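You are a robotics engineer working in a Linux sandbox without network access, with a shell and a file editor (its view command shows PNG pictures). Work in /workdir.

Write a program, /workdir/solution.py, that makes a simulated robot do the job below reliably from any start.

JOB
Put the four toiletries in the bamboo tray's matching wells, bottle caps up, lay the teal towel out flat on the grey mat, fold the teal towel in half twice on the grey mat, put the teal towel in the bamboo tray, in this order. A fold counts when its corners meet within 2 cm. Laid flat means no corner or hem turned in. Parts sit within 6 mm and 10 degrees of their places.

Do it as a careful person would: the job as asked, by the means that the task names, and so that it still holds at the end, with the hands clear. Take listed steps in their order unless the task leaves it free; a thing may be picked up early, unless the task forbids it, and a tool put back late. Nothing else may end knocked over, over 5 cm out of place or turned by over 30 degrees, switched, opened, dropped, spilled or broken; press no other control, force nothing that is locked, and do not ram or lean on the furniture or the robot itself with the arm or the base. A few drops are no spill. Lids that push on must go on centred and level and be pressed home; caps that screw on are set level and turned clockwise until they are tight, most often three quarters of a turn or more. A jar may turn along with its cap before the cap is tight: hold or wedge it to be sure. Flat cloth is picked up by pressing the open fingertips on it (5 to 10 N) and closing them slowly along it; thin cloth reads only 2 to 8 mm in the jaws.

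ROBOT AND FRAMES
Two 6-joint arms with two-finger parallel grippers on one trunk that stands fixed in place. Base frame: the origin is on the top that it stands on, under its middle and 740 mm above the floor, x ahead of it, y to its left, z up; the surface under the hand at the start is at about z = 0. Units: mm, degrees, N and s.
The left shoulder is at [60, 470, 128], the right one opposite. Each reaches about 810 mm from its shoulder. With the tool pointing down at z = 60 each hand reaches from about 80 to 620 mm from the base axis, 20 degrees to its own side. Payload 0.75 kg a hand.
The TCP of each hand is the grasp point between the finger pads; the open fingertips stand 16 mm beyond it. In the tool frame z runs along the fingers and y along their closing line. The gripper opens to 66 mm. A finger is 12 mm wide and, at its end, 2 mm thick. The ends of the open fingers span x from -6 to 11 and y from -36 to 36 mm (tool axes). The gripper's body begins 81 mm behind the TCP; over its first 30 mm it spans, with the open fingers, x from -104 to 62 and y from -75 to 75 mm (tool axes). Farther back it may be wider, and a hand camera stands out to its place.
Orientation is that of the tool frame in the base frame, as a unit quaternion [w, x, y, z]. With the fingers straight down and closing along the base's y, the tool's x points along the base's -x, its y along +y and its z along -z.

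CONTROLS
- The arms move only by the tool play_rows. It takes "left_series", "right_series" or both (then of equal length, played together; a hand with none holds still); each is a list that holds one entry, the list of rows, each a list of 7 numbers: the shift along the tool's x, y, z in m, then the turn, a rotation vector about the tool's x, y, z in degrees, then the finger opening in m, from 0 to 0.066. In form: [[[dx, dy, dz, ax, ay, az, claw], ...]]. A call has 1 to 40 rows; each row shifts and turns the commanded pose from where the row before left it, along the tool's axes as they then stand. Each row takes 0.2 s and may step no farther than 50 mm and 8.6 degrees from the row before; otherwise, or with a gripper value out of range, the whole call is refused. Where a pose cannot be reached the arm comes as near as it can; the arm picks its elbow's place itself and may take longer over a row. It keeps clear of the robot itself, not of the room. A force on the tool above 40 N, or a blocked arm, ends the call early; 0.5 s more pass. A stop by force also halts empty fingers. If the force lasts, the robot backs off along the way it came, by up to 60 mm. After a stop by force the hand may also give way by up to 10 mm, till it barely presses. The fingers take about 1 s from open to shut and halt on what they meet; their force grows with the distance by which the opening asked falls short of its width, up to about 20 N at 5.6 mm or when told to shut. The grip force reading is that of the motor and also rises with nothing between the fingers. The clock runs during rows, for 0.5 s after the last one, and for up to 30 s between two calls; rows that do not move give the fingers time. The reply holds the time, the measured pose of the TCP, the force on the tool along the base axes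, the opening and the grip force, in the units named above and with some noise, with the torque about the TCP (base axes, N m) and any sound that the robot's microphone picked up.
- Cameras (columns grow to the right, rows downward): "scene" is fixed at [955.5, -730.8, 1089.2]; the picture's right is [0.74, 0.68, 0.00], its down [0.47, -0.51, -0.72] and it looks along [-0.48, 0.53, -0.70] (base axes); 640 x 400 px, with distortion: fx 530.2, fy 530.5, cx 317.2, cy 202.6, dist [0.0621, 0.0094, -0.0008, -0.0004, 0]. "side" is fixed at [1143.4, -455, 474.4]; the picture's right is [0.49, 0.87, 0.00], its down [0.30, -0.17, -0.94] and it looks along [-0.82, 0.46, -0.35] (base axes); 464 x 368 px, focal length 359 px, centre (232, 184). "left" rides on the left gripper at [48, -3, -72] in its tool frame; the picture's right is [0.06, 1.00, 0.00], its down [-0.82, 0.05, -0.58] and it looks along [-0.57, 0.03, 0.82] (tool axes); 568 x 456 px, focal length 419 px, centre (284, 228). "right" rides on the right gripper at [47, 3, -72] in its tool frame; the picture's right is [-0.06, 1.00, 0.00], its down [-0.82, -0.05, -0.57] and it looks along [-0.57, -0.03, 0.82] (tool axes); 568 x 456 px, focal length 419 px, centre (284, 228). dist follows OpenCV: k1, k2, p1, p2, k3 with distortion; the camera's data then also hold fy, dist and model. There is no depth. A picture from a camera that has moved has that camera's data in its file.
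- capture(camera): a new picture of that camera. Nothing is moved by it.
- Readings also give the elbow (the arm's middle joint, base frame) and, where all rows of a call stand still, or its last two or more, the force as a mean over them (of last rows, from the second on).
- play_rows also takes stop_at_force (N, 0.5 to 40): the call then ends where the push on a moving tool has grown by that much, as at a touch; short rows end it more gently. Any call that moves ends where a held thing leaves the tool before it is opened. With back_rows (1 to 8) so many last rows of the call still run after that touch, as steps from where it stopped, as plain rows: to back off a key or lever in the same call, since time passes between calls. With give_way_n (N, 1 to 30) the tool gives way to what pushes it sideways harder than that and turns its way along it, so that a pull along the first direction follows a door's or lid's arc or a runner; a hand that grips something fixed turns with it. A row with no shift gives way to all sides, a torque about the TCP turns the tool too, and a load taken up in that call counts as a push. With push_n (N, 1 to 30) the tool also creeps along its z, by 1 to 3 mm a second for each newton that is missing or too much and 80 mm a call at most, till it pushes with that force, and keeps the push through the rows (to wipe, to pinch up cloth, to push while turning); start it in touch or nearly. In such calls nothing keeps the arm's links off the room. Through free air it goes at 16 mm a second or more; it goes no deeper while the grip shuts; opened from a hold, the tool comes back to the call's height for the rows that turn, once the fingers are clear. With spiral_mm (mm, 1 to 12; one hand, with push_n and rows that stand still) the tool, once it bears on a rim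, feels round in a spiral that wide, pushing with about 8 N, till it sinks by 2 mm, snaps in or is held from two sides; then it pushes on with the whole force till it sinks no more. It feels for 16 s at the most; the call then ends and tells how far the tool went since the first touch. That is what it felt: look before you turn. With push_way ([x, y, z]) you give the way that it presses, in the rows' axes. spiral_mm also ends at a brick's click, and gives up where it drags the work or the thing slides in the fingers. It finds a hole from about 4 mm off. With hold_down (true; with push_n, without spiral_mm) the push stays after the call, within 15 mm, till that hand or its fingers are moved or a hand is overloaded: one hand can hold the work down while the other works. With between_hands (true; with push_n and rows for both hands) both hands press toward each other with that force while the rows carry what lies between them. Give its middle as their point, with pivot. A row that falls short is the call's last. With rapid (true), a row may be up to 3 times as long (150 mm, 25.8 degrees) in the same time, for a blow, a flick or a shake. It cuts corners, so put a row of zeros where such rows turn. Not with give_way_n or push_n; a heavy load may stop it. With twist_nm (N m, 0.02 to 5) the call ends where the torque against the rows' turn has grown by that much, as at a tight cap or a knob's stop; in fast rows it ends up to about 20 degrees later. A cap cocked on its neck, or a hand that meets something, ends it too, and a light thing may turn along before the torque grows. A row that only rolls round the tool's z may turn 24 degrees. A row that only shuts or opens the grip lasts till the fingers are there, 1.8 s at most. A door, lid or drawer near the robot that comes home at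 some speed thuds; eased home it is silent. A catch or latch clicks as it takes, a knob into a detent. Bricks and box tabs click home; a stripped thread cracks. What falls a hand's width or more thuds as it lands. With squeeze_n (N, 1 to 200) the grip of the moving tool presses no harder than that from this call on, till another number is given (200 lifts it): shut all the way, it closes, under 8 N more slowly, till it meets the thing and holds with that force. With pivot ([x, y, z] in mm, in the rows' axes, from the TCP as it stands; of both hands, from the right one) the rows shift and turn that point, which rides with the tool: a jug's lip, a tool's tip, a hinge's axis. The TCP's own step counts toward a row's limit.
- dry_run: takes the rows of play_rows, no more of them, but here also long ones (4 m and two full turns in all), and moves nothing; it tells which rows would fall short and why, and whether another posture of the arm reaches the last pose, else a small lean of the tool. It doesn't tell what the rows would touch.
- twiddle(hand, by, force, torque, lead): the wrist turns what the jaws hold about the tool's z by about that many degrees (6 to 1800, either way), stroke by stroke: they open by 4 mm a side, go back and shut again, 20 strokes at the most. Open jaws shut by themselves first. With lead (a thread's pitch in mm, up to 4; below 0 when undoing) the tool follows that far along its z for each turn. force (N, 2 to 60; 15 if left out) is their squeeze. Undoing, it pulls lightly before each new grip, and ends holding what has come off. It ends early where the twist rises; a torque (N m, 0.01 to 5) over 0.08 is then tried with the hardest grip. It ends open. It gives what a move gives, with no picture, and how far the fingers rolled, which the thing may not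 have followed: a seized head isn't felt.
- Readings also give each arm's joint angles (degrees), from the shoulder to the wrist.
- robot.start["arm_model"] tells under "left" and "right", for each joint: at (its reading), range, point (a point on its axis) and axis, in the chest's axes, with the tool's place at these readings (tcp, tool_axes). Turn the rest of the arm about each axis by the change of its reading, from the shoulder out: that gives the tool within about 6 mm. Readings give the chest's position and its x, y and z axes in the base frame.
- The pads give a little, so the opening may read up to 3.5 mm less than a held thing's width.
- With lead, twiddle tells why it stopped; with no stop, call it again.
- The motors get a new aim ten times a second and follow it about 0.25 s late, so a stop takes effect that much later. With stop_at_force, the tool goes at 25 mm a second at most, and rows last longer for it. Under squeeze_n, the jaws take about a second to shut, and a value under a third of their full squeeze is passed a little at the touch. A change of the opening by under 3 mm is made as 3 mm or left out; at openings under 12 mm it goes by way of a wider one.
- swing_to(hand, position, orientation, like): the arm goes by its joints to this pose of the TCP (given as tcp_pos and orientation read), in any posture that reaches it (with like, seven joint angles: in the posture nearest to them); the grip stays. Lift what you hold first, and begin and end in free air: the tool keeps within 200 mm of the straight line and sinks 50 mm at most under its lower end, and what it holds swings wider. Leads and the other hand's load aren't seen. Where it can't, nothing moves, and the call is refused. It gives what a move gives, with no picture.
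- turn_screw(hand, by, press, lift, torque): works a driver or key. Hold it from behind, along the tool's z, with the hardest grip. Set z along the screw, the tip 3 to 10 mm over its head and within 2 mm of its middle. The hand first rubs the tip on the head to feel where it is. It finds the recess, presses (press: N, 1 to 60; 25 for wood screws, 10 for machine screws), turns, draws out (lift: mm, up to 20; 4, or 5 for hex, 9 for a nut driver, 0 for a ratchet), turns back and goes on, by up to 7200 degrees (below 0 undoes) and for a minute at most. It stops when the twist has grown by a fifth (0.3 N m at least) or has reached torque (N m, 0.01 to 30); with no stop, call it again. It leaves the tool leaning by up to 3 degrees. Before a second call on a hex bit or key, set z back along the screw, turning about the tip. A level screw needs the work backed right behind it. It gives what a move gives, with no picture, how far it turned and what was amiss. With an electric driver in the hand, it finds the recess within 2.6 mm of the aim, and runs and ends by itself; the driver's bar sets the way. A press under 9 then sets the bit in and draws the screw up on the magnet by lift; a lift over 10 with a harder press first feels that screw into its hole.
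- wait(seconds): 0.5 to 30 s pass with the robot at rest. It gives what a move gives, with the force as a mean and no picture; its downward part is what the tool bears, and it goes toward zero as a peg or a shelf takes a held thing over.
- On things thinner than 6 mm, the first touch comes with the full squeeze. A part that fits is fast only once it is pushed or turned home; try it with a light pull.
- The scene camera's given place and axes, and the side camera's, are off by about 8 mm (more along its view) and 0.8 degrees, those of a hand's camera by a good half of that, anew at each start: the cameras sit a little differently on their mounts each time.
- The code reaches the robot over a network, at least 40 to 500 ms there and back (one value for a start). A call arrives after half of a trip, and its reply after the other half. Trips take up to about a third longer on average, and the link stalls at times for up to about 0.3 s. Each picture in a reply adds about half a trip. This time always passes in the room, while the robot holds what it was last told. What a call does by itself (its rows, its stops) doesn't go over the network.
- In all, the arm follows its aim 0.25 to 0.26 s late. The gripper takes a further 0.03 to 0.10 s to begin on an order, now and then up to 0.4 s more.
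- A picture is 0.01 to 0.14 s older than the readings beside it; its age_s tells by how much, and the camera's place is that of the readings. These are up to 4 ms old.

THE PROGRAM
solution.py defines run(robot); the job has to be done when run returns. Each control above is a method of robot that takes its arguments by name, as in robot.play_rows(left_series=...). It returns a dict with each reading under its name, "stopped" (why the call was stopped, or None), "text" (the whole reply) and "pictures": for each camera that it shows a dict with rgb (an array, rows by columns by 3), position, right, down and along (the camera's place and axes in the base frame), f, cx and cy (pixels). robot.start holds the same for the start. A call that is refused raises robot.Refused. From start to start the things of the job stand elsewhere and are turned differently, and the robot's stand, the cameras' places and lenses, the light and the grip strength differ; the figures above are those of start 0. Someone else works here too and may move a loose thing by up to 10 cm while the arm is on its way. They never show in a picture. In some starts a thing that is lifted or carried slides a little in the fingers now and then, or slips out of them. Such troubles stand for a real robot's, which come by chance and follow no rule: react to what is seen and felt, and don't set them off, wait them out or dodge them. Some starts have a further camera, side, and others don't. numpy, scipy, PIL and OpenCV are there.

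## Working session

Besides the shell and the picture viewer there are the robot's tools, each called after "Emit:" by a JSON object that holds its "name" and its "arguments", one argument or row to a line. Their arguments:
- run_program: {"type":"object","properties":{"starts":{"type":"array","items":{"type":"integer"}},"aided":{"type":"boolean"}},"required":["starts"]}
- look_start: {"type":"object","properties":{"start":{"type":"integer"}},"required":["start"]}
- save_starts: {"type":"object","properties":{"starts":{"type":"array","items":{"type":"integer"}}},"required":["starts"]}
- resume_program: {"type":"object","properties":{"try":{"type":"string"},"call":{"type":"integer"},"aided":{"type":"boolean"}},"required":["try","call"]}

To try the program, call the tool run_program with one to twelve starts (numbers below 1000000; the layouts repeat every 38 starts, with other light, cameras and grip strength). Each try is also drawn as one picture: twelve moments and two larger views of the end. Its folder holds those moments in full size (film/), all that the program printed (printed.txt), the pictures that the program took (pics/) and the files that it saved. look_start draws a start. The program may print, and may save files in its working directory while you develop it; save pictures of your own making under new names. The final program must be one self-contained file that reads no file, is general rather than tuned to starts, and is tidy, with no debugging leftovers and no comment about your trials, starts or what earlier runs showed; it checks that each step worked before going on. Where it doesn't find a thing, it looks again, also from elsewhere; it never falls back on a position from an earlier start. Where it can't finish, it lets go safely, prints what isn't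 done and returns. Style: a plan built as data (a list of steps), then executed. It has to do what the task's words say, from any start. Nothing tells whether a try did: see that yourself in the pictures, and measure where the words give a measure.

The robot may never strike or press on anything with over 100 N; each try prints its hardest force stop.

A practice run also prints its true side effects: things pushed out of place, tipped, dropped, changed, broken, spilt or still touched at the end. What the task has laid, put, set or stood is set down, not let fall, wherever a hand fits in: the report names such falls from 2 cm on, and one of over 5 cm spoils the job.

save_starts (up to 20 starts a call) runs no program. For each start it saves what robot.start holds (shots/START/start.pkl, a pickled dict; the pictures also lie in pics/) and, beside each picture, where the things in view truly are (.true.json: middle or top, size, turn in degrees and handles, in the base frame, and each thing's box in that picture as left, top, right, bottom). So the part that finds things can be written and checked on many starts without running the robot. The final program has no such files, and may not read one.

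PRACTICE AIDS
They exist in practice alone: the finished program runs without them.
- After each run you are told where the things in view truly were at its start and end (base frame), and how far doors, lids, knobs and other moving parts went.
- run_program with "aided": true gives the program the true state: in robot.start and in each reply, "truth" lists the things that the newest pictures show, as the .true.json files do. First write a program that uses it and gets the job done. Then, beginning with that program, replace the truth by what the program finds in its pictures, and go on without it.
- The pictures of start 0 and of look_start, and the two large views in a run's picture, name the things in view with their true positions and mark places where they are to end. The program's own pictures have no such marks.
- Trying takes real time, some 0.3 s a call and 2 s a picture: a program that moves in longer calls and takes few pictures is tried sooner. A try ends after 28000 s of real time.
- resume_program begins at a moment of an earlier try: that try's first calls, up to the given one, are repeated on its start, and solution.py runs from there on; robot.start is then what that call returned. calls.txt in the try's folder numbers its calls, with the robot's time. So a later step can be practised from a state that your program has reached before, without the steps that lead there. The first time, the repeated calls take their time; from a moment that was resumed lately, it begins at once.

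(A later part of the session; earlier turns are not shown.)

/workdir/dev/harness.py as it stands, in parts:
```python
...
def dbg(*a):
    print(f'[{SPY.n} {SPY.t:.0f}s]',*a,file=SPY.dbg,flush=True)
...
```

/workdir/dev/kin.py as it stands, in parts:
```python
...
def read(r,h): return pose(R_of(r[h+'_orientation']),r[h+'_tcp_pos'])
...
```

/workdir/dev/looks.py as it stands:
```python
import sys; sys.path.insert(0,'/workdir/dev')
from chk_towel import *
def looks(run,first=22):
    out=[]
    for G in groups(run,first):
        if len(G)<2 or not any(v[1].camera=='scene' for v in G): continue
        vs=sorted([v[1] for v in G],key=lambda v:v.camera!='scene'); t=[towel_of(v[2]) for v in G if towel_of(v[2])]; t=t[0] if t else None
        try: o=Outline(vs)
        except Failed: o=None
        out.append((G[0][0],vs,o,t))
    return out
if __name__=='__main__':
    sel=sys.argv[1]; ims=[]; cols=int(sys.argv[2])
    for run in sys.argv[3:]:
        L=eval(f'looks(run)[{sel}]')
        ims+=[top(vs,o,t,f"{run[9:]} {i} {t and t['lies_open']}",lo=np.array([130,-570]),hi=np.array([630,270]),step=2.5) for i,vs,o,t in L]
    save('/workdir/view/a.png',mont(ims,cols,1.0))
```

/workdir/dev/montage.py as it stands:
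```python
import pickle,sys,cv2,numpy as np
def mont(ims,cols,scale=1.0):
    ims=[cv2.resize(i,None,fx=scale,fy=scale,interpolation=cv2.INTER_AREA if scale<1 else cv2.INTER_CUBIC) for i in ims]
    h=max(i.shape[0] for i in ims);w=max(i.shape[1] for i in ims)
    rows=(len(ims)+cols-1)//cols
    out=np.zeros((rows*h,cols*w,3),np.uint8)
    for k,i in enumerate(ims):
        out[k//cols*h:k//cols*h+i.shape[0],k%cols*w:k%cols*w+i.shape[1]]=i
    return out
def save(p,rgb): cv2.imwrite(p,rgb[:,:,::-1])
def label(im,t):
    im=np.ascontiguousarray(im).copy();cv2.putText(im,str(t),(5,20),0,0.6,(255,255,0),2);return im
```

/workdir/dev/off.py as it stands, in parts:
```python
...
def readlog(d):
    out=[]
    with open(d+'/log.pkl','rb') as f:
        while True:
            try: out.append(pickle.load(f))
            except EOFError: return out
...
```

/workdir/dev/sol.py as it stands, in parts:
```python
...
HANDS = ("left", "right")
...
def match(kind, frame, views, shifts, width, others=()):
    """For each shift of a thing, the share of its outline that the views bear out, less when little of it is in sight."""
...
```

View /workdir/view/a.png

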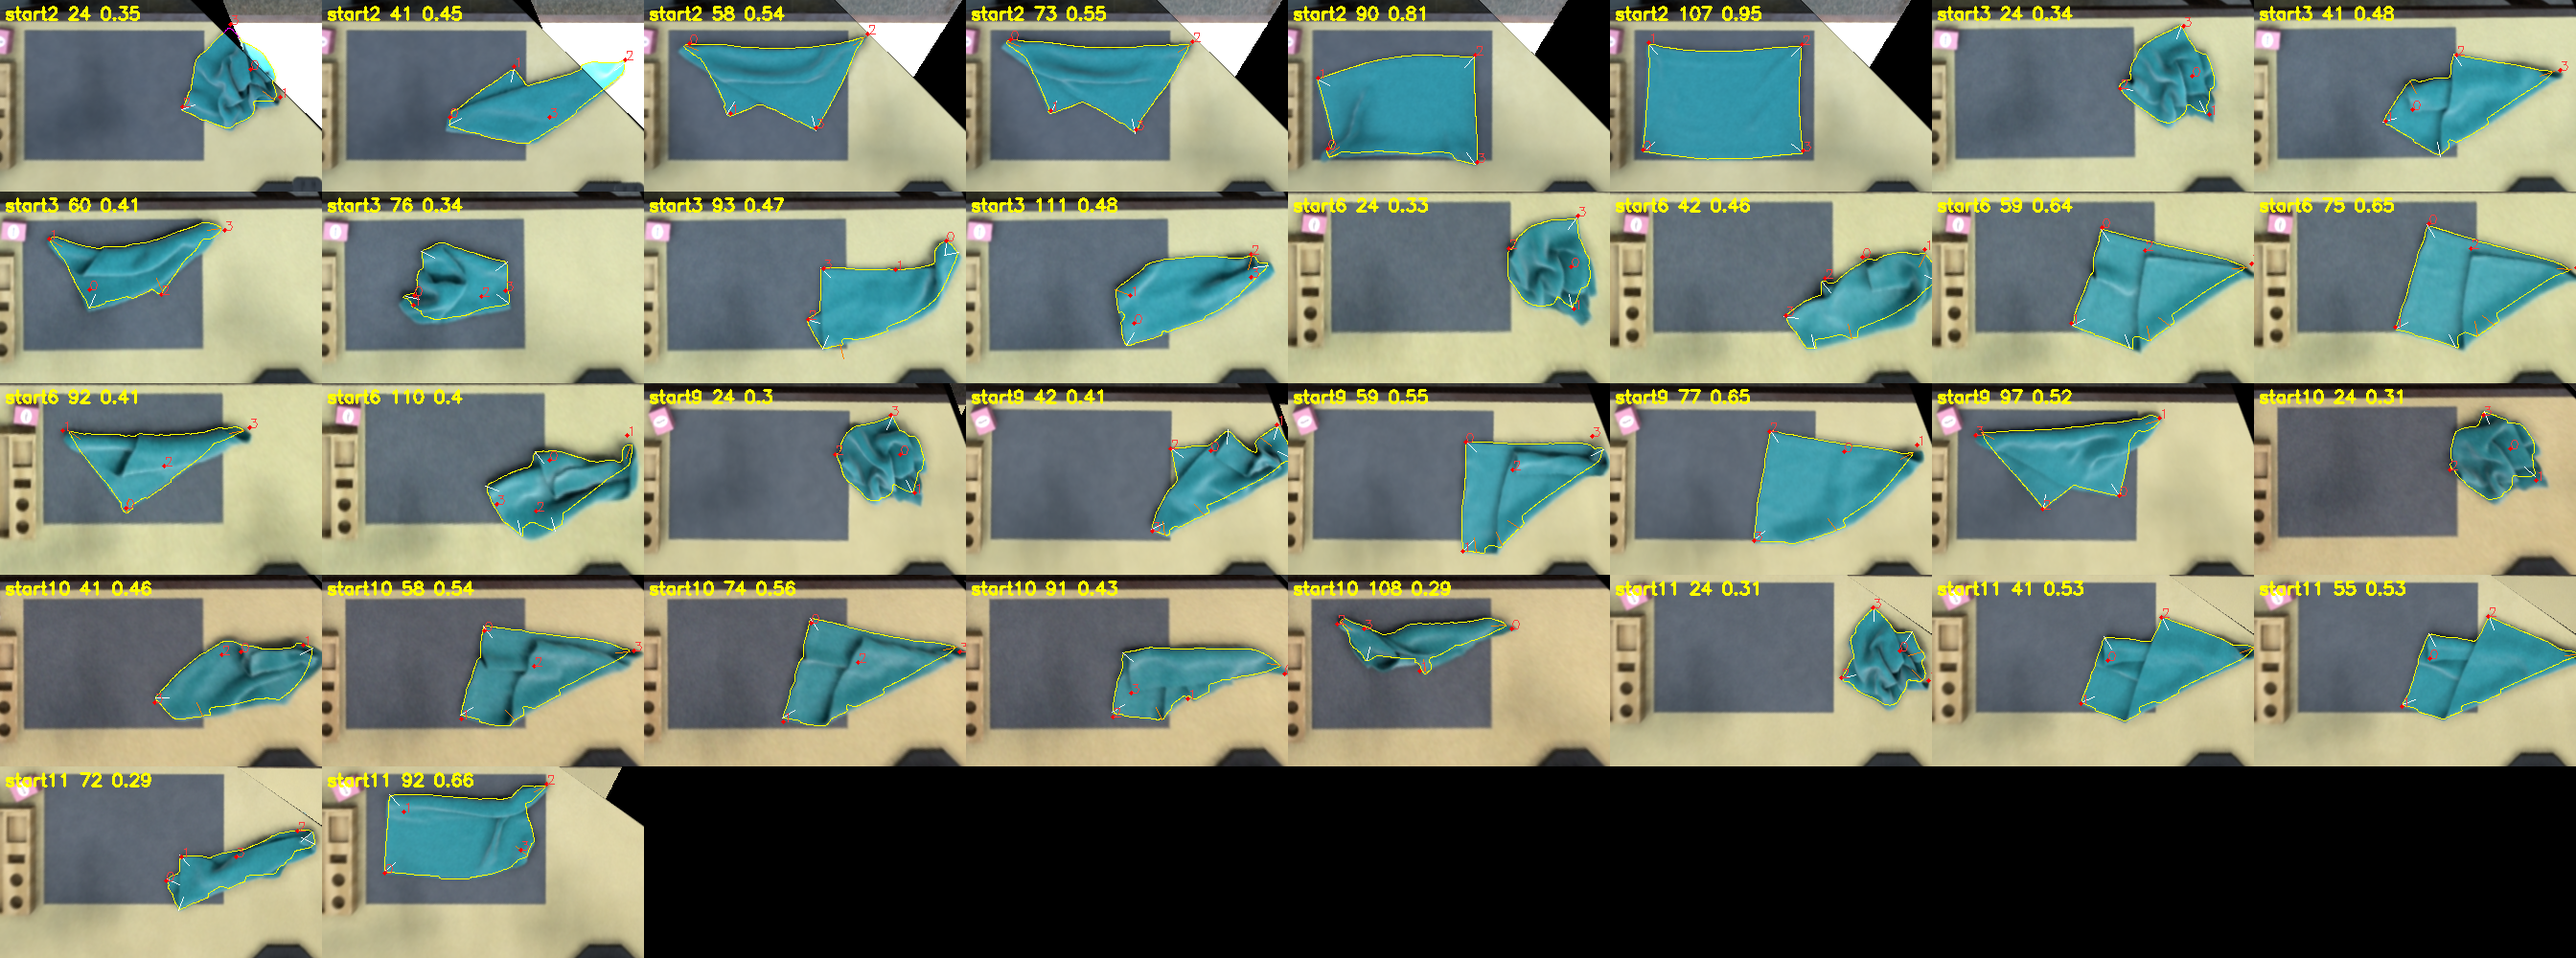

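```bash
cd /workdir && python3 dev/looks.py 1:6 6 runs/026_start{13,14,24,28,47,49} 2>&1 | tail -3; for r in runs/026_*; do grep -A6 "pinch left" $r/dbg.txt | grep -v "look\|MOVE\|edge\|flat" | cut -c1-170 | sed "s/^/${r:14} /" | grep -v -- '--$'; done | head -120
```

```text
10 [60 105s] pinch left [ 283. -126.    0.] [ 0.1 -0.2 -1. ] 180 right [ 424. -498.    0.] [ 0.  0. -1.] 180
10 [64 115s] pressed [-0.3  0.6  3.6] [1.3 0.8 4.5]
10 [65 118s] STOP stopped in row 4 (right hand): the held thing left the tool; the commanded pose is now the measured one
10 [69 128s] gaps 0.0 7.5
10 [69 128s] FAILED the left hand has no hold on the towel
10 [93 176s] pinch left [ 291. -145.    0.] [ 0.2 -0.3 -0.9] 180 right [ 397. -516.    0.] [ 0.  0. -1.] 180
10 [97 187s] pressed [-0.9 -0.1  3.6] [1.7 0.2 3.5]
10 [100 193s] gaps 4.3 7.5
10 [110 212s] KEPT end.pkl call 110
11 [43 78s] pinch left [ 310. -155.    0.] [ 0.1 -0.4 -0.9] 180 right [ 426. -535.    0.] [ 0.  0. -1.] 180
11 [47 90s] pressed [-0.3  1.4  4.4] [0.7 0.5 0.9]
11 [50 101s] STOP stopped in row 3 (left hand): the held thing left the tool; the commanded pose is now the measured one
11 [50 101s] FAILED stopped in row 3 (left hand): the held thing left the tool; the commanded pose is now the measured one
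11 [74 151s] pinch left [ 320. -201.    0.] [ 0.1 -0.6 -0.8] 210 right [ 432. -518.    0.] [ 0.  0. -1.] 0
11 [78 164s] pressed [-0.3 -1.2  8.6] [0.7 0.7 3.4]
11 [79 166s] STOP stopped in row 4 (right hand): the held thing left the tool; the commanded pose is now the measured one
11 [81 170s] STOP stopped in row 1 (right hand): the held thing left the tool; the commanded pose is now the measured one
11 [84 179s] gaps 3.0 10.7
11 [94 200s] KEPT end.pkl call 94
13 [43 70s] pinch left [311. -94.   0.] [ 0.1 -0.2 -1. ] 180 right [ 443. -476.    0.] [ 0.  0. -1.] 180
13 [47 80s] pressed [ 0.3 -1.3  3.7] [0.5 1.8 4.7]
13 [48 83s] STOP stopped in row 5 (right hand): the held thing left the tool; the commanded pose is now the measured one
13 [51 92s] STOP stopped in row 3 (left hand): the held thing left the tool; the commanded pose is now the measured one
13 [51 92s] FAILED stopped in row 3 (left hand): the held thing left the tool; the commanded pose is now the measured one
13 [75 136s] pinch left [314. -78.   0.] [ 0.  -0.1 -1. ] 180 right [ 427. -470.    0.] [ 0.  0. -1.] 180
13 [79 147s] pressed [-1.   0.2  2.9] [1.4 0.5 4.4]
13 [80 150s] STOP stopped in row 5 (right hand): the held thing left the tool; the commanded pose is now the measured one
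13 [81 153s] STOP stopped in row 2 (right hand): the held thing left the tool; the commanded pose is now the measured one
13 [83 155s] gaps 7.0 6.6
13 [93 174s] pinch left [497. 114.   0.] [ 0.  0. -1.] 180 right [ 348. -184.    0.] [ 0.  0. -1.] 180
13 [97 184s] pressed [-0.3  1.2 -0.3] [-0.  -0.2  2.7]
13 [98 186s] STOP stopped in row 2 (left hand): the held thing left the tool; the commanded pose is now the measured one
13 [102 192s] gaps 5.8 3.7
13 [112 208s] KEPT end.pkl call 112
14 [43 73s] pinch left [ 249. -175.    0.] [ 0.4 -0.3 -0.9] 165 right [ 433. -500.    0.] [ 0.  0. -1.] 165
14 [47 86s] pressed [-0.3 -0.   4.6] [-1.4  0.6 -0.5]
14 [50 91s] gaps 6.1 10.2
2 [43 70s] pinch left [319. -96.   0.] [ 0.1 -0.2 -1. ] 180 right [ 444. -495.    0.] [ 0.  0. -1.] 180
2 [47 83s] pressed [0.1 0.4 5.7] [-0.1 -0.1  1.6]
2 [50 89s] gaps 4.8 4.1
2 [60 108s] pinch left [497. 127.   0.] [ 0.  0. -1.] 180 right [ 325. -169.    0.] [ 0.  0. -1.] 180
2 [64 119s] pressed [ 0.7 -0.6  3. ] [1.3 0.9 2.2]
2 [65 122s] STOP stopped in row 5 (left hand): the held thing left the tool; the commanded pose is now the measured one
2 [68 128s] STOP stopped in row 3 (right hand): the held thing left the tool; the commanded pose is now the measured one
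2 [68 128s] FAILED stopped in row 3 (right hand): the held thing left the tool; the commanded pose is now the measured one
2 [75 137s] pinch left [507. 126.   0.] [ 0.  0. -1.] 180 right [ 317. -165.    0.] [ 0.  0. -1.] 180
2 [79 148s] pressed [0.9 0.5 2.5] [-0.2 -0.5  2.2]
2 [82 154s] gaps 6.6 4.3
2 [92 171s] pinch left [405. 159.   0.] [ 0.  0. -1.] 180 right [ 453. -191.    0.] [ 0.  0. -1.] 180
2 [96 183s] pressed [ 0.9 -0.5  2.7] [0.8 0.3 2.2]
2 [99 189s] gaps 4.1 4.3
2 [109 213s] KEPT end.pkl call 109
24 [43 66s] pinch left [ 276. -202.    0.] [ 0.5 -0.5 -0.7] 150 right [ 431. -499.    0.] [ 0.  0. -1.] 180
24 [47 76s] pressed [ 0.1 -1.   6.6] [0.3 0.7 3.7]
24 [48 79s] STOP stopped in row 4 (right hand): the held thing left the tool; the commanded pose is now the measured one
24 [52 83s] gaps 2.7 5.4
24 [62 101s] pinch left [441. -40.   0.] [ 0.4 -0.  -0.9] 180 right [ 215. -267.    0.] [ 0.  0. -1.] 180
24 [66 113s] pressed [ 1.5 -0.4  4.6] [-1.  -1.2 -0.3]
24 [67 115s] STOP stopped in row 2 (right hand): the held thing left the tool; the commanded pose is now the measured one
24 [71 121s] gaps 5.4 3.4
24 [81 141s] pinch left [311.  93.   0.] [ 0.  0. -1.] 180 right [ 531. -250.    0.] [ 0.  0. -1.] 180
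24 [85 151s] pressed [-0.9 -0.1  3.4] [-0.5 -0.8 -0.2]
24 [86 154s] STOP stopped in row 4 (right hand): the held thing left the tool; the commanded pose is now the measured one
24 [90 159s] gaps 3.7 4.8
24 [100 177s] pinch left [326. -67.   0.] [ 0.2 -0.  -1. ] 180 right [ 500. -336.    0.] [ 0.  0. -1.] 180
24 [104 187s] pressed [ 0.4 -0.1  3. ] [-0.7  0.3  3.2]
24 [107 193s] gaps 4.4 5.4
24 [117 214s] KEPT end.pkl call 117
28 [43 66s] pinch left [ 270. -104.    0.] [ 0.1 -0.1 -1. ] 180 right [ 451. -492.    0.] [ 0.  0. -1.] 180
28 [47 76s] pressed [-0.5 -0.5  3.5] [-1.8  0.  -0.8]
28 [48 78s] STOP stopped in row 4 (right hand): the held thing left the tool; the commanded pose is now the measured one
28 [52 85s] STOP stopped in row 3 (left hand): the held thing left the tool; the commanded pose is now the measured one
28 [52 85s] FAILED stopped in row 3 (left hand): the held thing left the tool; the commanded pose is now the measured one
28 [59 93s] pinch left [ 269. -104.    0.] [ 0.1 -0.1 -1. ] 180 right [ 455. -494.    0.] [ 0.  0. -1.] 180
28 [63 104s] pressed [-0.4 -0.3  4.4] [ 0.3 -0.1  2.8]
28 [66 114s] gaps 0.0 2.8
28 [66 114s] FAILED the left hand has no hold on the towel
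28 [73 123s] pinch left [ 265. -105.    0.] [ 0.1 -0.1 -1. ] 180 right [ 461. -495.    0.] [ 0.  0. -1.] 180
28 [77 134s] pressed [ 0.4 -0.5  3.4] [-0.8  0.1 -1. ]
28 [80 139s] gaps 4.2 3.6
28 [90 158s] pinch right [335.  46.   0.] [ 0.  0. -1.] 0
28 [94 170s] pressed [0.1 0.3 2.8]
3 [43 73s] pinch left [ 320. -103.    0.] [ 0.1 -0.2 -1. ] 180 right [ 431. -477.    0.] [ 0.  0. -1.] 180
3 [47 84s] pressed [0.  1.2 3.9] [-0.1 -0.2 -0.2]
3 [48 86s] STOP stopped in row 2 (right hand): the held thing left the tool; the commanded pose is now the measured one
3 [52 97s] gaps 4.5 6.1
47 [61 116s] pinch left [323. -80.   0.] [ 0.1 -0.1 -1. ] 180 right [ 441. -478.    0.] [ 0.  0. -1.] 180
47 [65 126s] pressed [-0.7 -0.4  4.1] [-3.1  1.3 -1.2]
47 [66 128s] STOP stopped in row 2 (right hand): the held thing left the tool; the commanded pose is now the measured one
47 [70 135s] gaps 0.0 3.6
47 [70 135s] FAILED the left hand has no hold on the towel
47 [94 181s] pinch left [307. -72.   0.] [ 0.  -0.1 -1. ] 180 right [ 427. -487.    0.] [ 0.  0. -1.] 180
47 [98 191s] pressed [ 1.6 -1.4  3.4] [ 0.2 -0.7  1.6]
47 [101 197s] gaps 3.6 4.4
47 [111 216s] KEPT end.pkl call 111
49 [43 83s] pinch left [ 314. -149.    0.] [ 0.2 -0.4 -0.9] 180 right [ 436. -547.    0.] [ 0.  0. -1.] 180
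49 [47 96s] pressed [1.6 0.5 4.7] [-0.9  0.3 -0.2]
49 [48 99s] STOP stopped in row 5 (right hand): the held thing left the tool; the commanded pose is now the measured one
49 [51 108s] gaps 0.0 4.9
49 [51 108s] FAILED the left hand has no hold on the towel
49 [58 118s] pinch left [ 313. -147.    0.] [ 0.2 -0.3 -0.9] 180 right [ 439. -550.    0.] [ 0.  0. -1.] 180
49 [62 132s] pressed [-0.4  1.3  4.7] [-1.3  0.7 -2.4]
49 [63 135s] STOP stopped in row 5 (right hand): the held thing left the tool; the commanded pose is now the measured one
49 [66 141s] gaps 4.3 4.2
49 [76 161s] pinch left [334. -67.   0.] [ 0.2 -0.  -1. ] 180 right [ 499. -343.    0.] [ 0.  0. -1.] 180
49 [80 174s] pressed [-0.  -0.9  3.7] [-2.2  0.  -1.3]
49 [83 181s] gaps 4.4 5.5
49 [93 200s] KEPT end.pkl call 93
6 [61 112s] pinch left [ 297. -131.    0.] [ 0.1 -0.2 -1. ] 180 right [ 428. -514.    0.] [ 0.  0. -1.] 180
6 [65 122s] pressed [-0.3  0.5  3.6] [ 0.4  1.1 -0.3]
6 [66 124s] STOP stopped in row 2 (right hand): the held thing left the tool; the commanded pose is now the measured one
6 [70 134s] gaps 0.5 8.8
6 [70 134s] FAILED the left hand has no hold on the towel
6 [77 143s] pinch left [ 288. -133.    0.] [ 0.1 -0.2 -1. ] 180 right [ 426. -521.    0.] [ 0.  0. -1.] 180
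6 [81 153s] pressed [-0.5 -0.4  3.7] [-0.2  0.7  3.2]
6 [84 158s] gaps 3.9 6.0
6 [94 177s] pinch right [482.  59.   0.] [ 0.3  0.3 -0.9] 0
6 [98 186s] pressed [ 0.4 -1.9  2. ]
9 [79 171s] pinch left [ 243. -136.    0.] [ 0.2 -0.2 -0.9] 180 right [ 430. -489.    0.] [ 0.  0. -1.] 180
9 [83 184s] pressed [ 0.9 -0.3  4.6] [ 0.6 -0.4  3.1]
```

```bash
cd /workdir && cat > dev/calls.py <<'E'
import sys; sys.path.insert(0,'/workdir/dev')
from off import *
L=readlog(sys.argv[1]); t=None
for i in range(int(sys.argv[2])-1,int(sys.argv[3])+1):
    n,kw,d=L[i]
    if 'time_s' not in d: continue
    rows={h:kw[h+'_series'][0] for h in HANDS if h+'_series' in kw}
    print(i,n,d['time_s'],'rows',[(h[0],len(r),round(r[-1][6]*1000)) for h,r in rows.items()],*[(h[0],d[h+'_tcp_pos'][2],'gap',d[h+'_finger_gap'],'F',d[h+'_wrist_force'][2],'g',d[h+'_grip_force']) for h in HANDS],(d['stopped'] or '')[:40])
E
python3 dev/calls.py runs/026_start28 60 66; python3 dev/calls.py runs/026_start28 74 80; python3 dev/calls.py runs/026_start10 61 69; sed -n 60,68p runs/026_start28/calls.txt | cut -c1-200
```

```text
60 play_rows 99.6 rows [('l', 21, 50), ('r', 21, 50)] ('l', 59.7, 'gap', 51.0, 'F', 4.1, 'g', 0.2) ('r', 55.5, 'gap', 50.7, 'F', 4.0, 'g', 0.1) 
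61 play_rows 101.0 rows [('l', 4, 50), ('r', 4, 50)] ('l', 28.0, 'gap', 51.0, 'F', 0.0, 'g', 0.0) ('r', 30.1, 'gap', 50.7, 'F', 3.9, 'g', 0.0) 
62 play_rows 102.9 rows [('l', 4, 50), ('r', 4, 50)] ('l', 21.9, 'gap', 49.8, 'F', 3.6, 'g', 0.1) ('r', 19.6, 'gap', 51.0, 'F', 19.8, 'g', 1.0) 
63 play_rows 103.9 rows [('l', 2, 50), ('r', 2, 50)] ('l', 22.1, 'gap', 49.8, 'F', 2.7, 'g', 0.0) ('r', 19.7, 'gap', 51.0, 'F', 14.7, 'g', 0.5) 
64 play_rows 107.2 rows [('l', 5, 12), ('r', 5, 12)] ('l', 21.9, 'gap', 10.1, 'F', 6.5, 'g', 1.6) ('r', 19.8, 'gap', 11.8, 'F', 12.5, 'g', 0.0) 
65 play_rows 112.8 rows [('l', 1, 0), ('r', 1, 0)] ('l', 22.8, 'gap', 0.3, 'F', 3.9, 'g', 0.3) ('r', 19.6, 'gap', 2.8, 'F', 12.8, 'g', 30.2) 
66 play_rows 114.0 rows [('l', 3, 0), ('r', 3, 0)] ('l', 34.6, 'gap', 0.0, 'F', -0.9, 'g', 0.1) ('r', 36.4, 'gap', 2.8, 'F', -6.5, 'g', 29.7) 
74 play_rows 129.8 rows [('l', 21, 50), ('r', 21, 50)] ('l', 52.0, 'gap', 51.0, 'F', -0.5, 'g', 0.0) ('r', 55.6, 'gap', 50.7, 'F', 4.0, 'g', 0.0) 
75 play_rows 131.0 rows [('l', 3, 50), ('r', 3, 50)] ('l', 32.2, 'gap', 51.0, 'F', -1.1, 'g', 0.0) ('r', 28.8, 'gap', 50.7, 'F', 4.1, 'g', 0.0) 
76 play_rows 132.6 rows [('l', 5, 50), ('r', 5, 50)] ('l', 21.1, 'gap', 48.7, 'F', 15.9, 'g', 0.0) ('r', 15.9, 'gap', 50.7, 'F', 9.2, 'g', 0.1) 
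77 play_rows 133.6 rows [('l', 2, 50), ('r', 2, 50)] ('l', 21.1, 'gap', 48.7, 'F', 16.0, 'g', 0.1) ('r', 15.9, 'gap', 50.7, 'F', 10.2, 'g', 0.0) 
78 play_rows 136.7 rows [('l', 5, 12), ('r', 5, 12)] ('l', 21.3, 'gap', 12.0, 'F', 15.9, 'g', 0.1) ('r', 15.9, 'gap', 12.3, 'F', 10.7, 'g', 0.0) 
79 play_rows 138.1 rows [('l', 1, 0), ('r', 1, 0)] ('l', 21.3, 'gap', 4.5, 'F', 11.6, 'g', 29.6) ('r', 15.8, 'gap', 3.6, 'F', 11.8, 'g', 30.0) 
80 play_rows 139.3 rows [('l', 3, 0), ('r', 3, 0)] ('l', 37.1, 'gap', 4.2, 'F', -6.2, 'g', 29.8) ('r', 36.5, 'gap', 3.6, 'F', -6.3, 'g', 30.2) 
61 play_rows 111.4 rows [('l', 19, 50), ('r', 19, 50)] ('l', 54.9, 'gap', 51.0, 'F', 3.4, 'g', 0.2) ('r', 52.7, 'gap', 49.6, 'F', 4.4, 'g', 0.0) 
62 play_rows 112.8 rows [('l', 3, 50), ('r', 3, 50)] ('l', 24.2, 'gap', 51.0, 'F', -0.5, 'g', 0.2) ('r', 28.1, 'gap', 49.6, 'F', 3.9, 'g', 0.0) 
63 play_rows 114.2 rows [('l', 4, 50), ('r', 4, 50)] ('l', 19.4, 'gap', 49.6, 'F', 6.4, 'g', 0.1) ('r', 20.3, 'gap', 49.6, 'F', 20.6, 'g', 0.0) 
64 play_rows 115.2 rows [('l', 2, 50), ('r', 2, 50)] ('l', 19.5, 'gap', 49.9, 'F', 5.3, 'g', 0.1) ('r', 20.3, 'gap', 49.6, 'F', 15.1, 'g', 0.3) 
65 play_rows 117.9 rows [('l', 5, 12), ('r', 5, 12)] ('l', 19.8, 'gap', 19.4, 'F', 0.9, 'g', 0.0) ('r', 20.2, 'gap', 20.0, 'F', 3.8, 'g', 1.0) stopped in row 4 (right hand): the held 
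66 play_rows 118.9 rows [('l', 2, 19), ('r', 2, 20)] ('l', 20.0, 'gap', 19.4, 'F', -0.1, 'g', 0.0) ('r', 20.2, 'gap', 20.0, 'F', 2.3, 'g', 0.5) 
67 play_rows 120.6 rows [('l', 1, 12), ('r', 1, 12)] ('l', 20.4, 'gap', 12.5, 'F', 0.6, 'g', 0.0) ('r', 20.5, 'gap', 11.6, 'F', 2.2, 'g', 4.4) 
68 play_rows 126.2 rows [('l', 1, 0), ('r', 1, 0)] ('l', 20.7, 'gap', 1.7, 'F', 1.0, 'g', 1.0) ('r', 20.6, 'gap', 7.8, 'F', 3.6, 'g', 21.7) 
69 play_rows 128.0 rows [('l', 3, 0), ('r', 3, 0)] ('l', 46.8, 'gap', 0.0, 'F', -3.1, 'g', 25.5) ('r', 39.8, 'gap', 7.5, 'F', -7.2, 'g', 21.7) 
60 99.6 s play_rows
61 101.0 s play_rows
62 102.9 s play_rows
63 103.9 s play_rows
64 107.2 s play_rows
65 112.8 s play_rows
66 114.0 s play_rows
67 116.6 s play_rows
68 118.8 s play_rows
```

View /workdir/view/a.png

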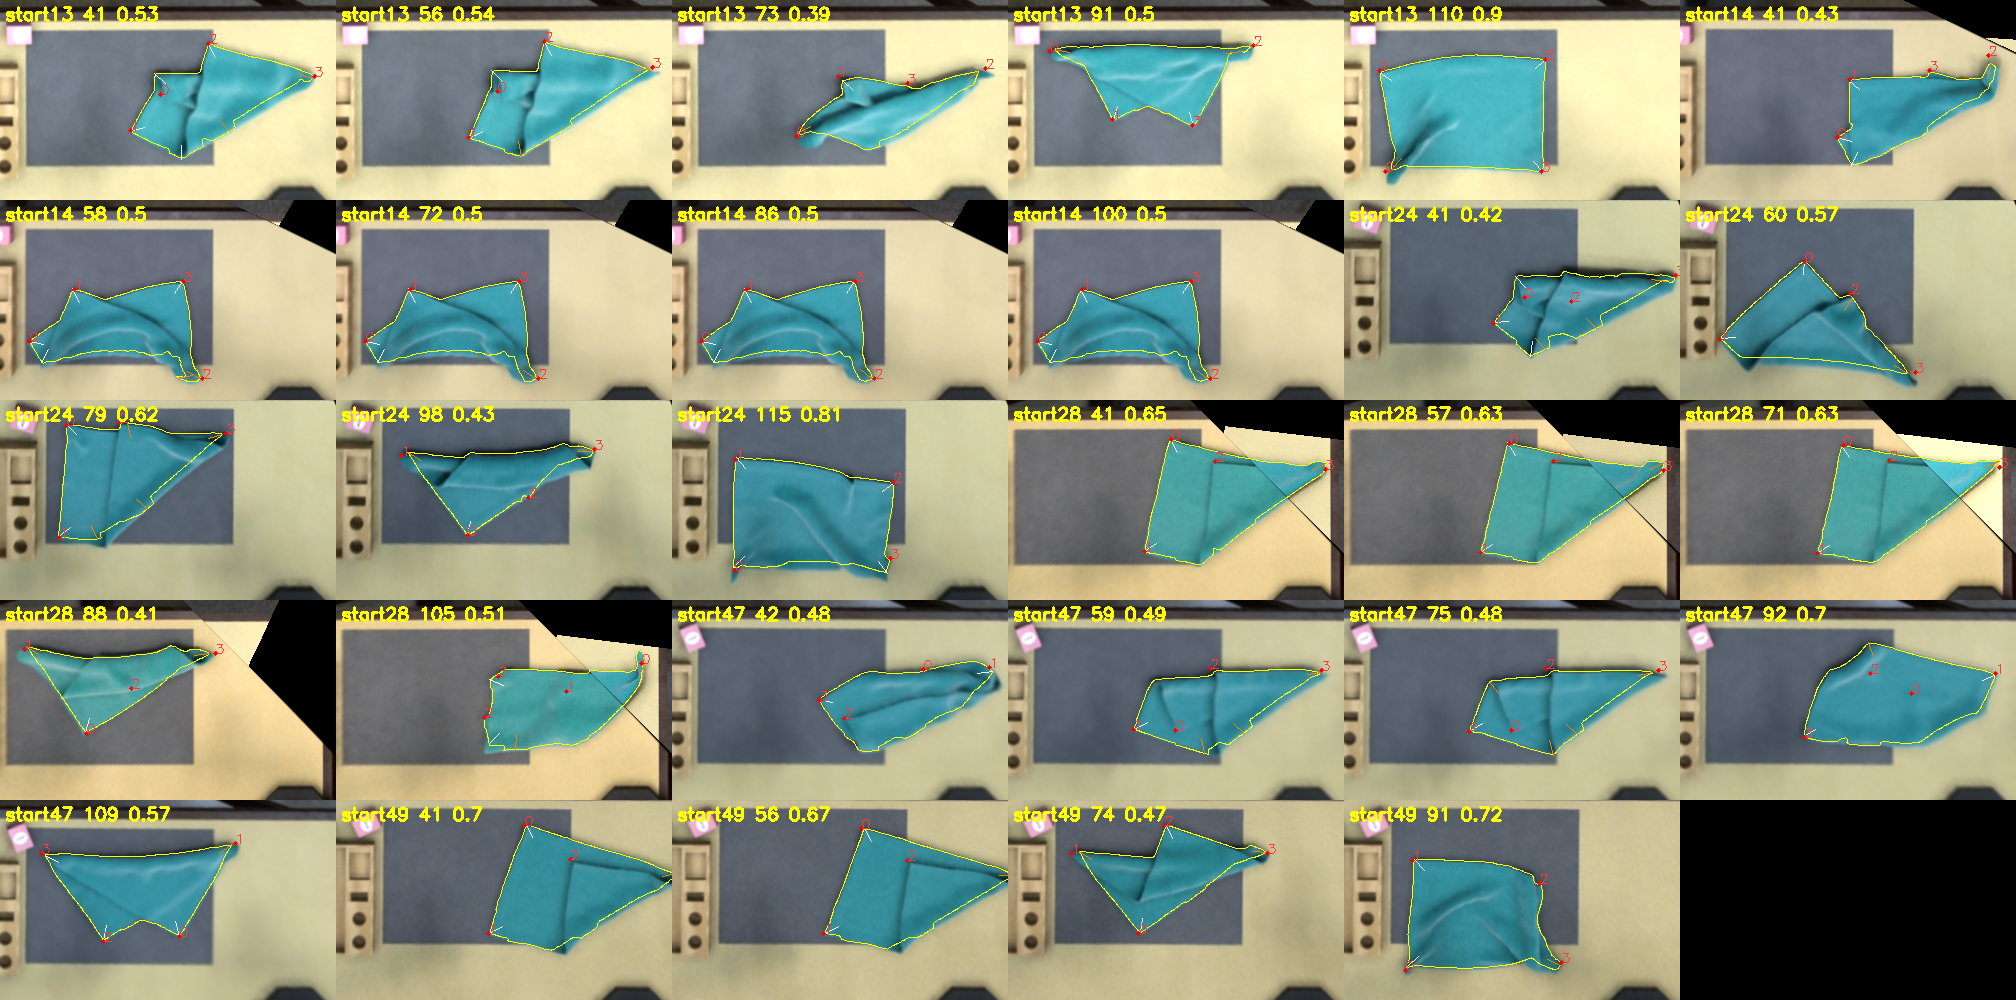

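```bash
cd /workdir && cat > dev/pinches.py <<'E'
import sys,re; sys.path.insert(0,'/workdir/dev')
from off import *
out=[]
for run in sys.argv[1:]:
    L=readlog(run); lines=open(run+'/dbg.txt').read().split('\n')
    for k,l in enumerate(lines):
        m=re.match(r'\[(\d+) \d+s\] pressed',l)
        if not m: continue
        n=int(m.group(1)); hands=[h for h in L[n][1] if h.endswith('_series')]
        end=next((int(re.match(r'\[(\d+)',x).group(1)) for x in lines[k+1:] if ' gaps ' in x or 'FAILED' in x),None)
        if end is None: continue
        for h in [x[:-7] for x in hands]:
            F=[L[i][2][h+'_wrist_force'][2] for i in range(n-3,end)]
            out.append((L[n][2][h+'_wrist_force'][2],run[14:],h[0],n,np.round(F,0).astype(int).tolist(),L[end][2][h+'_finger_gap'],any(L[i][2]['stopped'] for i in range(n,end))))
for o in sorted(out): print(*o)
E
python3 dev/pinches.py runs/026_* | awk '{print}' | cut -c1-90 | column -c 200 | head -60; grep -n "push_n" runs/00[89]_start0/dbg.txt | head -3; grep -h "push\|shut" runs/008_start0/dbg.txt runs/009_start0/dbg.txt | cut -c1-200 | head
```

```text
[29 42s] push left [337.1 163.7  23.6] gap 66.0 F [1.3, -1.1, 4.5] grip 0.0
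[30 44s] push left [337.6 163.3  17.2] gap 66.0 F [0.6, 0.2, 16.8] grip 0.1
[40 60s] push right [ 520.9 -282.2   17.5] gap 38.4 F [0.2, 0.7, 12.0] grip 0.0
[42 64s] shut right [ 521.2 -280.6   17.7] gap 5.0 F [-6.1, -1.7, 9.7] grip 13.2
[30 46s] shut right [ 521.  -280.8   17.5] gap 0.0 F [7.6, 3.4, 16.8] grip 15.8bash: column: command not found
```

```bash
cd /workdir && python3 dev/pinches.py runs/026_* | cut -c1-75 | paste - - | head -50
```

```text
-3.2 14 r 92 [3, 3, 2, -3, -2, -1] 0.0 False	-2.0 14 r 120 [-1, 4, 3, -2, 3, -6] 0.0 False
1.8 14 r 78 [-2, 4, 3, 2, 0, 1] 0.0 True	2.7 28 l 63 [4, 0, 4, 3, 6, 4] 0.0 False
3.1 47 l 65 [4, -1, 5, 3, 1, 1, 2, 2] 0.0 True	3.4 14 r 106 [0, 0, 2, 3, -4, 5] 0.0 True
4.6 2 l 47 [-1, 4, 11, 5, 10, 8] 4.8 False	5.1 11 l 47 [2, 1, 9, 5, 11, 7] 0.0 False
5.2 14 r 64 [0, -1, 0, 5, 1, 1] 0.0 True	5.3 10 l 64 [3, 0, 6, 5, 1, 0, 1, 1] 0.0 True
6.8 3 l 47 [-2, -2, 14, 7, 1, 4, 0, 3] 4.5 True	8.1 9 l 83 [2, -2, 15, 8, 2, 3, 0, 0, 0] 3.8 True
8.2 49 l 62 [3, -2, 10, 8, 0, 3, 0] 4.3 True	8.4 13 l 47 [-2, -1, 12, 8, 3, 0, 2] 0.0 True
8.9 49 r 62 [4, 4, 9, 9, 0, 0, 1] 4.2 True	9.0 49 l 47 [-1, 3, 12, 9, 1, 3, 0] 0.0 True
9.1 28 l 47 [4, -2, 16, 9, 0, -1, 0, 0] 0.0 True	9.4 10 l 97 [0, 5, 18, 9, 9, 9] 4.3 False
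9.5 6 l 81 [-2, -2, 18, 10, 12, 15] 3.9 False	9.6 13 l 79 [5, -1, 5, 10, 3, 0, 1] 7.0 True
9.7 10 r 80 [2, 4, 16, 10, 8, 8] 5.2 False	9.7 24 l 47 [0, 4, 15, 10, 1, 0, 0, 1] 2.7 True
9.7 24 l 104 [-2, 4, 13, 10, 10, 12] 4.4 False	10.0 24 l 66 [-2, 3, 16, 10, 0, 3, 2, 3] 5.4 True
10.2 11 l 78 [1, 4, 17, 10, 2, 1, 0, 0, 0] 3.0 True	10.2 28 r 77 [4, 4, 9, 10, 11, 12] 3.6 False
10.2 49 l 80 [1, 3, 12, 10, 11, 10] 4.4 False	10.3 6 r 65 [6, 4, 11, 10, 2, 0, 2, 1] 8.8 True
10.8 49 r 80 [4, 4, 13, 11, 7, 8] 5.5 False	11.0 47 l 98 [5, -1, 15, 11, 10, 10] 3.6 False
11.0 49 r 30 [3, 5, 12, 11, 11, 12] 3.8 False	11.1 24 r 104 [5, 5, 16, 11, 12, 12] 5.4 False
11.1 6 r 48 [4, 5, 20, 11, 14, 14] 3.9 False	11.6 3 r 66 [5, 4, 12, 12, 10, 11] 7.7 False
11.8 11 r 30 [4, 4, 15, 12, 11, 13] 3.0 False	11.8 3 r 30 [5, 5, 16, 12, 12, 13] 3.8 False
11.9 6 r 81 [4, 5, 20, 12, 15, 15] 6.0 False	12.2 6 l 65 [0, 4, 10, 12, 1, 2, 4, 4] 0.5 True
12.3 11 r 61 [4, 4, 13, 12, 12, 11] 4.1 False	12.4 14 r 30 [5, 4, 15, 12, 13, 11] 4.5 False
12.4 47 r 81 [5, 4, 15, 12, 12, 10] 4.4 False	12.5 14 l 47 [3, 0, 14, 12, 14, 14] 6.1 False
12.5 28 r 47 [4, 3, 13, 12, 3, 2, 1, 1] 3.6 True	12.6 11 r 47 [4, 5, 14, 13, 13, 11] 7.0 False
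12.7 13 l 97 [4, 5, 15, 13, 0, -1, 1, 0] 5.8 True	12.7 14 r 47 [4, 5, 15, 13, 12, 12] 10.2 False
13.0 49 r 47 [4, 4, 12, 13, 2, 3, 3] 4.9 True	13.0 6 r 98 [1, 0, 15, 13, 0, 0, 0] 4.9 True
13.5 13 r 30 [4, 4, 17, 14, 13, 13] 4.1 False	13.5 2 r 79 [5, 5, 15, 14, 14, 13] 4.3 False
13.5 9 r 48 [5, 6, 17, 14, 12, 12] 8.0 False	13.7 47 r 65 [5, 6, 11, 14, 2, 1, 1, 0] 3.6 True
13.8 10 r 97 [4, 3, 18, 14, 14, 13] 7.5 False	13.9 11 r 78 [5, 5, 16, 14, 3, 3, 1, 0, 1] 10.7 True
13.9 13 r 62 [4, 4, 14, 14, 11, 11] 4.4 False	14.0 2 l 96 [4, 4, 14, 14, 10, 12] 4.1 False
14.0 47 r 48 [3, 4, 14, 14, 12, 15] 3.9 False	14.1 24 l 85 [4, 4, 18, 14, 3, 2, 3, 3] 3.7 True
14.1 24 r 85 [3, 4, 15, 14, -2, 2, -1, 0] 4.8 True	14.2 2 r 96 [4, 5, 18, 14, 12, 13] 4.3 False
14.3 2 l 79 [5, 4, 18, 14, 15, 10] 6.6 False	14.3 24 r 66 [6, 5, 15, 14, 1, 1, 1, 1] 3.4 True
14.4 47 r 98 [4, 5, 16, 14, 13, 15] 4.4 False	14.5 2 r 64 [5, 5, 17, 14, 3, 2, 2] 0.0 True
14.6 24 r 30 [4, 5, 18, 15, 13, 14] 4.1 False	14.7 28 r 63 [4, 4, 20, 15, 12, 13] 2.8 False
14.8 13 r 97 [4, 4, 17, 15, 2, 2, 3, 2] 3.7 True	14.8 3 r 47 [5, 4, 14, 15, 2, 1, 2, 1] 6.1 True
14.9 28 r 94 [1, 0, 16, 15, 15, 13] 4.2 False	15.0 28 r 30 [4, 4, 17, 15, 14, 14] 3.9 False
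15.1 10 r 64 [4, 4, 21, 15, 4, 2, 2, 4] 7.5 True	15.1 2 r 47 [4, 5, 16, 15, 13, 12] 4.1 False
15.2 6 r 30 [4, 4, 26, 15, 14, 13] 10.7 False	15.3 2 l 64 [4, 4, 14, 15, 4, 4, 0] 6.9 True
15.3 2 r 30 [5, 5, 19, 15, 14, 15] 4.2 False	15.4 3 r 82 [4, 6, 24, 15, 12, 15] 8.0 False
15.6 9 r 30 [4, 4, 21, 16, 16, 16] 11.2 False	15.9 9 r 65 [5, 5, 24, 16, 3, 5, 3] 4.2 True
16.0 10 r 47 [4, 4, 20, 16, 13, 14] 4.1 False	16.0 28 l 77 [0, -1, 16, 16, 16, 12] 4.2 False
16.0 9 r 83 [4, 4, 21, 16, 2, 4, 2, 4, 1] 9.0 True	16.4 47 r 30 [5, 6, 26, 16, 14, 13] 9.4 False
16.6 13 r 79 [5, 5, 20, 17, 3, 3, 2] 6.6 True	18.2 10 r 30 [4, 6, 32, 18, 15, 16] 11.9 False
18.2 24 r 47 [5, 5, 22, 18, 4, 2, 4, 2] 5.4 True	18.5 13 r 47 [5, 4, 23, 18, 5, 3, 4] 2.7 True
19.6 3 r 99 [4, 5, 26, 20, 4, 3, 4] 5.1 True	
```

```bash
cd /workdir && grep -A8 "^\[60 " runs/026_start14/dbg.txt | cut -c1-260; python3 dev/calls.py runs/026_start14 60 68; grep -B6 -A3 "force on the tool" runs/026_start3/dbg.txt | cut -c1-260;  python3 dev/calls.py runs/026_start3 68 73; python3 - <<'E'
import sys; sys.path.insert(0,'/workdir/dev')
from off import *
for run,a,b in (('runs/026_start14',60,65),('runs/026_start3',69,72)):
    L=readlog(run)
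    for i in range(a,b):
        d=L[i][2]; print(i,*[d[k] for k in ('left_tcp_pos','right_tcp_pos','right_wrist_force','left_wrist_force','right_joint angles','left_elbow','right_elbow')])
E
```

```text
[60 111s] look open 0.5 top 45.0 own [[276, 194, 8], [406, 83, 11], [183, -237, 3], [426, -190, 8]] seen [(182, -176, 50), (182, -231, 53), (275, 195, 94), (406, 86, 95), (426, -188, 96), (223, 164, 112)]
[60 111s] edge [275.4 195.3] [ 425.6 -188. ] [np.True_, np.True_] 1 0.74
[60 111s] edge [406.5  86.4] [ 182.3 -230.6] [np.True_, np.False_] 1 0.47
[60 111s] edge [222.6 164.4] [ 425.6 -188. ] [np.True_, np.True_] 1 0.51
[60 111s] MOVE draw
[60 111s] pinch right [267. 158.   0.] [ 0.1  0.4 -0.9] 0
[64 119s] STOP stopped in row 7 (right hand): the force on the tool passed its limit at 40 N (the readings are from after the stop) (hand on the other arm); the commanded pose is now the measured one
[64 119s] pressed [ -50.  -153.   208.6]
[67 123s] gaps 0.0
[67 123s] FAILED the right hand has no hold on the towel
[74 129s] look open 0.5 top 45.0 own [[276, 194, 8], [406, 83, 11], [183, -237, 3], [426, -190, 8]] seen [(182, -231, 47), (276, 195, 94), (426, -188, 95), (407, 87, 95), (223, 164, 112)]
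[74 129s] edge [275.9 195.2] [ 425.6 -188.4] [np.True_, np.True_] 1 0.74
[74 129s] edge [406.5  86.5] [ 181.6 -231.1] [np.True_, np.False_] 1 0.5
[74 129s] edge [222.9 164.2] [ 181.6 -231.1] [np.True_, np.False_] -1 0.41
61 play_rows 114.8 rows [('r', 17, 50)] ('l', 267.4, 'gap', 64.0, 'F', -2.5, 'g', 0.1) ('r', 177.9, 'gap', 57.9, 'F', -0.5, 'g', 0.0) 
62 play_rows 115.7 rows [('r', 14, 50)] ('l', 267.3, 'gap', 64.0, 'F', -2.0, 'g', 0.0) ('r', 177.7, 'gap', 49.9, 'F', -1.3, 'g', 0.1) 
63 play_rows 116.6 rows [('r', 28, 50)] ('l', 267.2, 'gap', 64.0, 'F', -0.5, 'g', 0.1) ('r', 177.7, 'gap', 49.9, 'F', -0.5, 'g', 0.1) 
64 play_rows 118.7 rows [('r', 9, 50)] ('l', 278.0, 'gap', 65.6, 'F', -2.4, 'g', 0.2) ('r', 222.5, 'gap', 49.9, 'F', 5.2, 'g', 0.1) stopped in row 7 (right hand): the force
65 play_rows 120.6 rows [('r', 5, 12)] ('l', 277.9, 'gap', 65.6, 'F', -2.2, 'g', 0.0) ('r', 221.9, 'gap', 12.2, 'F', 1.1, 'g', 0.1) 
66 play_rows 121.7 rows [('r', 1, 0)] ('l', 277.8, 'gap', 65.6, 'F', -1.7, 'g', 0.0) ('r', 221.8, 'gap', 0.0, 'F', 1.2, 'g', 25.0) 
67 play_rows 123.3 rows [('r', 22, 0)] ('l', 275.7, 'gap', 64.0, 'F', 1.3, 'g', 0.2) ('r', 210.6, 'gap', 0.0, 'F', 0.7, 'g', 24.9) 
68 play_rows 125.2 rows [('r', 2, 66)] ('l', 274.8, 'gap', 64.0, 'F', 1.3, 'g', 0.0) ('r', 209.8, 'gap', 65.9, 'F', 3.3, 'g', 0.1) 
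[62 117s] look open 0.41 top 44.0 own [[372, 34, 3], [505, 139, 14], [359, -152, 3], [528, -318, 3]] seen [(506, 139, 41), (532, -308, 53), (325, 35, 103), (369, -156, 125)]
[62 117s] edge [324.8  34.6] [ 532.3 -307.9] [np.True_, np.False_] -1 0.74
[62 117s] MOVE draw
[62 117s] pinch right [360.  20.   0.] [ 0.  0. -1.] 0
[66 131s] pressed [0.7 1.4 5.8]
[69 138s] gaps 7.7
[70 141s] STOP stopped in row 13 (right hand): the force on the tool passed its limit at 40 N (the readings are from after the stop) (hand on the other arm); the commanded pose is now the measured one
[70 141s] FAILED stopped in row 13 (right hand): the force on the tool passed its limit at 40 N (the readings are from after the stop) (hand on the other arm); the commanded pose is now the measured one
[78 153s] look open 0.34 top 67.0 own [[358, 28, 5], [332, 31, 3], [356, -148, 3], [370, -210, 3]] seen [(355, 51, 81), (337, -218, 86), (445, -214, 102), (472, 9, 110)]
[78 153s] MOVE draw
[78 153s] pinch right [347.  14.   0.] [ 0.  0. -1.] 0
67 play_rows 134.7 rows [('r', 5, 12)] ('l', 280.3, 'gap', 65.9, 'F', 0.2, 'g', 0.2) ('r', 19.9, 'gap', 11.2, 'F', 9.9, 'g', 4.7) 
68 play_rows 136.3 rows [('r', 1, 0)] ('l', 280.6, 'gap', 65.9, 'F', -1.4, 'g', 0.1) ('r', 19.6, 'gap', 7.7, 'F', 11.2, 'g', 25.8) 
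69 play_rows 137.7 rows [('r', 3, 0)] ('l', 280.8, 'gap', 65.9, 'F', -0.7, 'g', 0.0) ('r', 37.8, 'gap', 7.7, 'F', -6.0, 'g', 25.6) 
70 play_rows 140.9 rows [('r', 24, 0)] ('l', 295.0, 'gap', 65.9, 'F', -3.4, 'g', 0.1) ('r', 249.7, 'gap', 7.4, 'F', -5.7, 'g', 25.5) stopped in row 13 (right hand): the forc
71 play_rows 143.7 rows [('r', 10, 0)] ('l', 295.2, 'gap', 65.9, 'F', -3.1, 'g', 0.0) ('r', 66.9, 'gap', 7.4, 'F', 0.6, 'g', 25.0) 
72 play_rows 146.2 rows [('r', 2, 66)] ('l', 295.3, 'gap', 65.9, 'F', -2.8, 'g', 0.0) ('r', 66.6, 'gap', 65.9, 'F', 2.4, 'g', 0.1) 
73 play_rows 147.9 rows [('r', 5, 66)] ('l', 295.4, 'gap', 65.9, 'F', -2.4, 'g', 0.2) ('r', 120.3, 'gap', 65.9, 'F', -2.9, 'g', 0.1) Traceback (most recent call last):
  File "<stdin>", line 6, in <module>
KeyError: 'left_tcp_pos'
```

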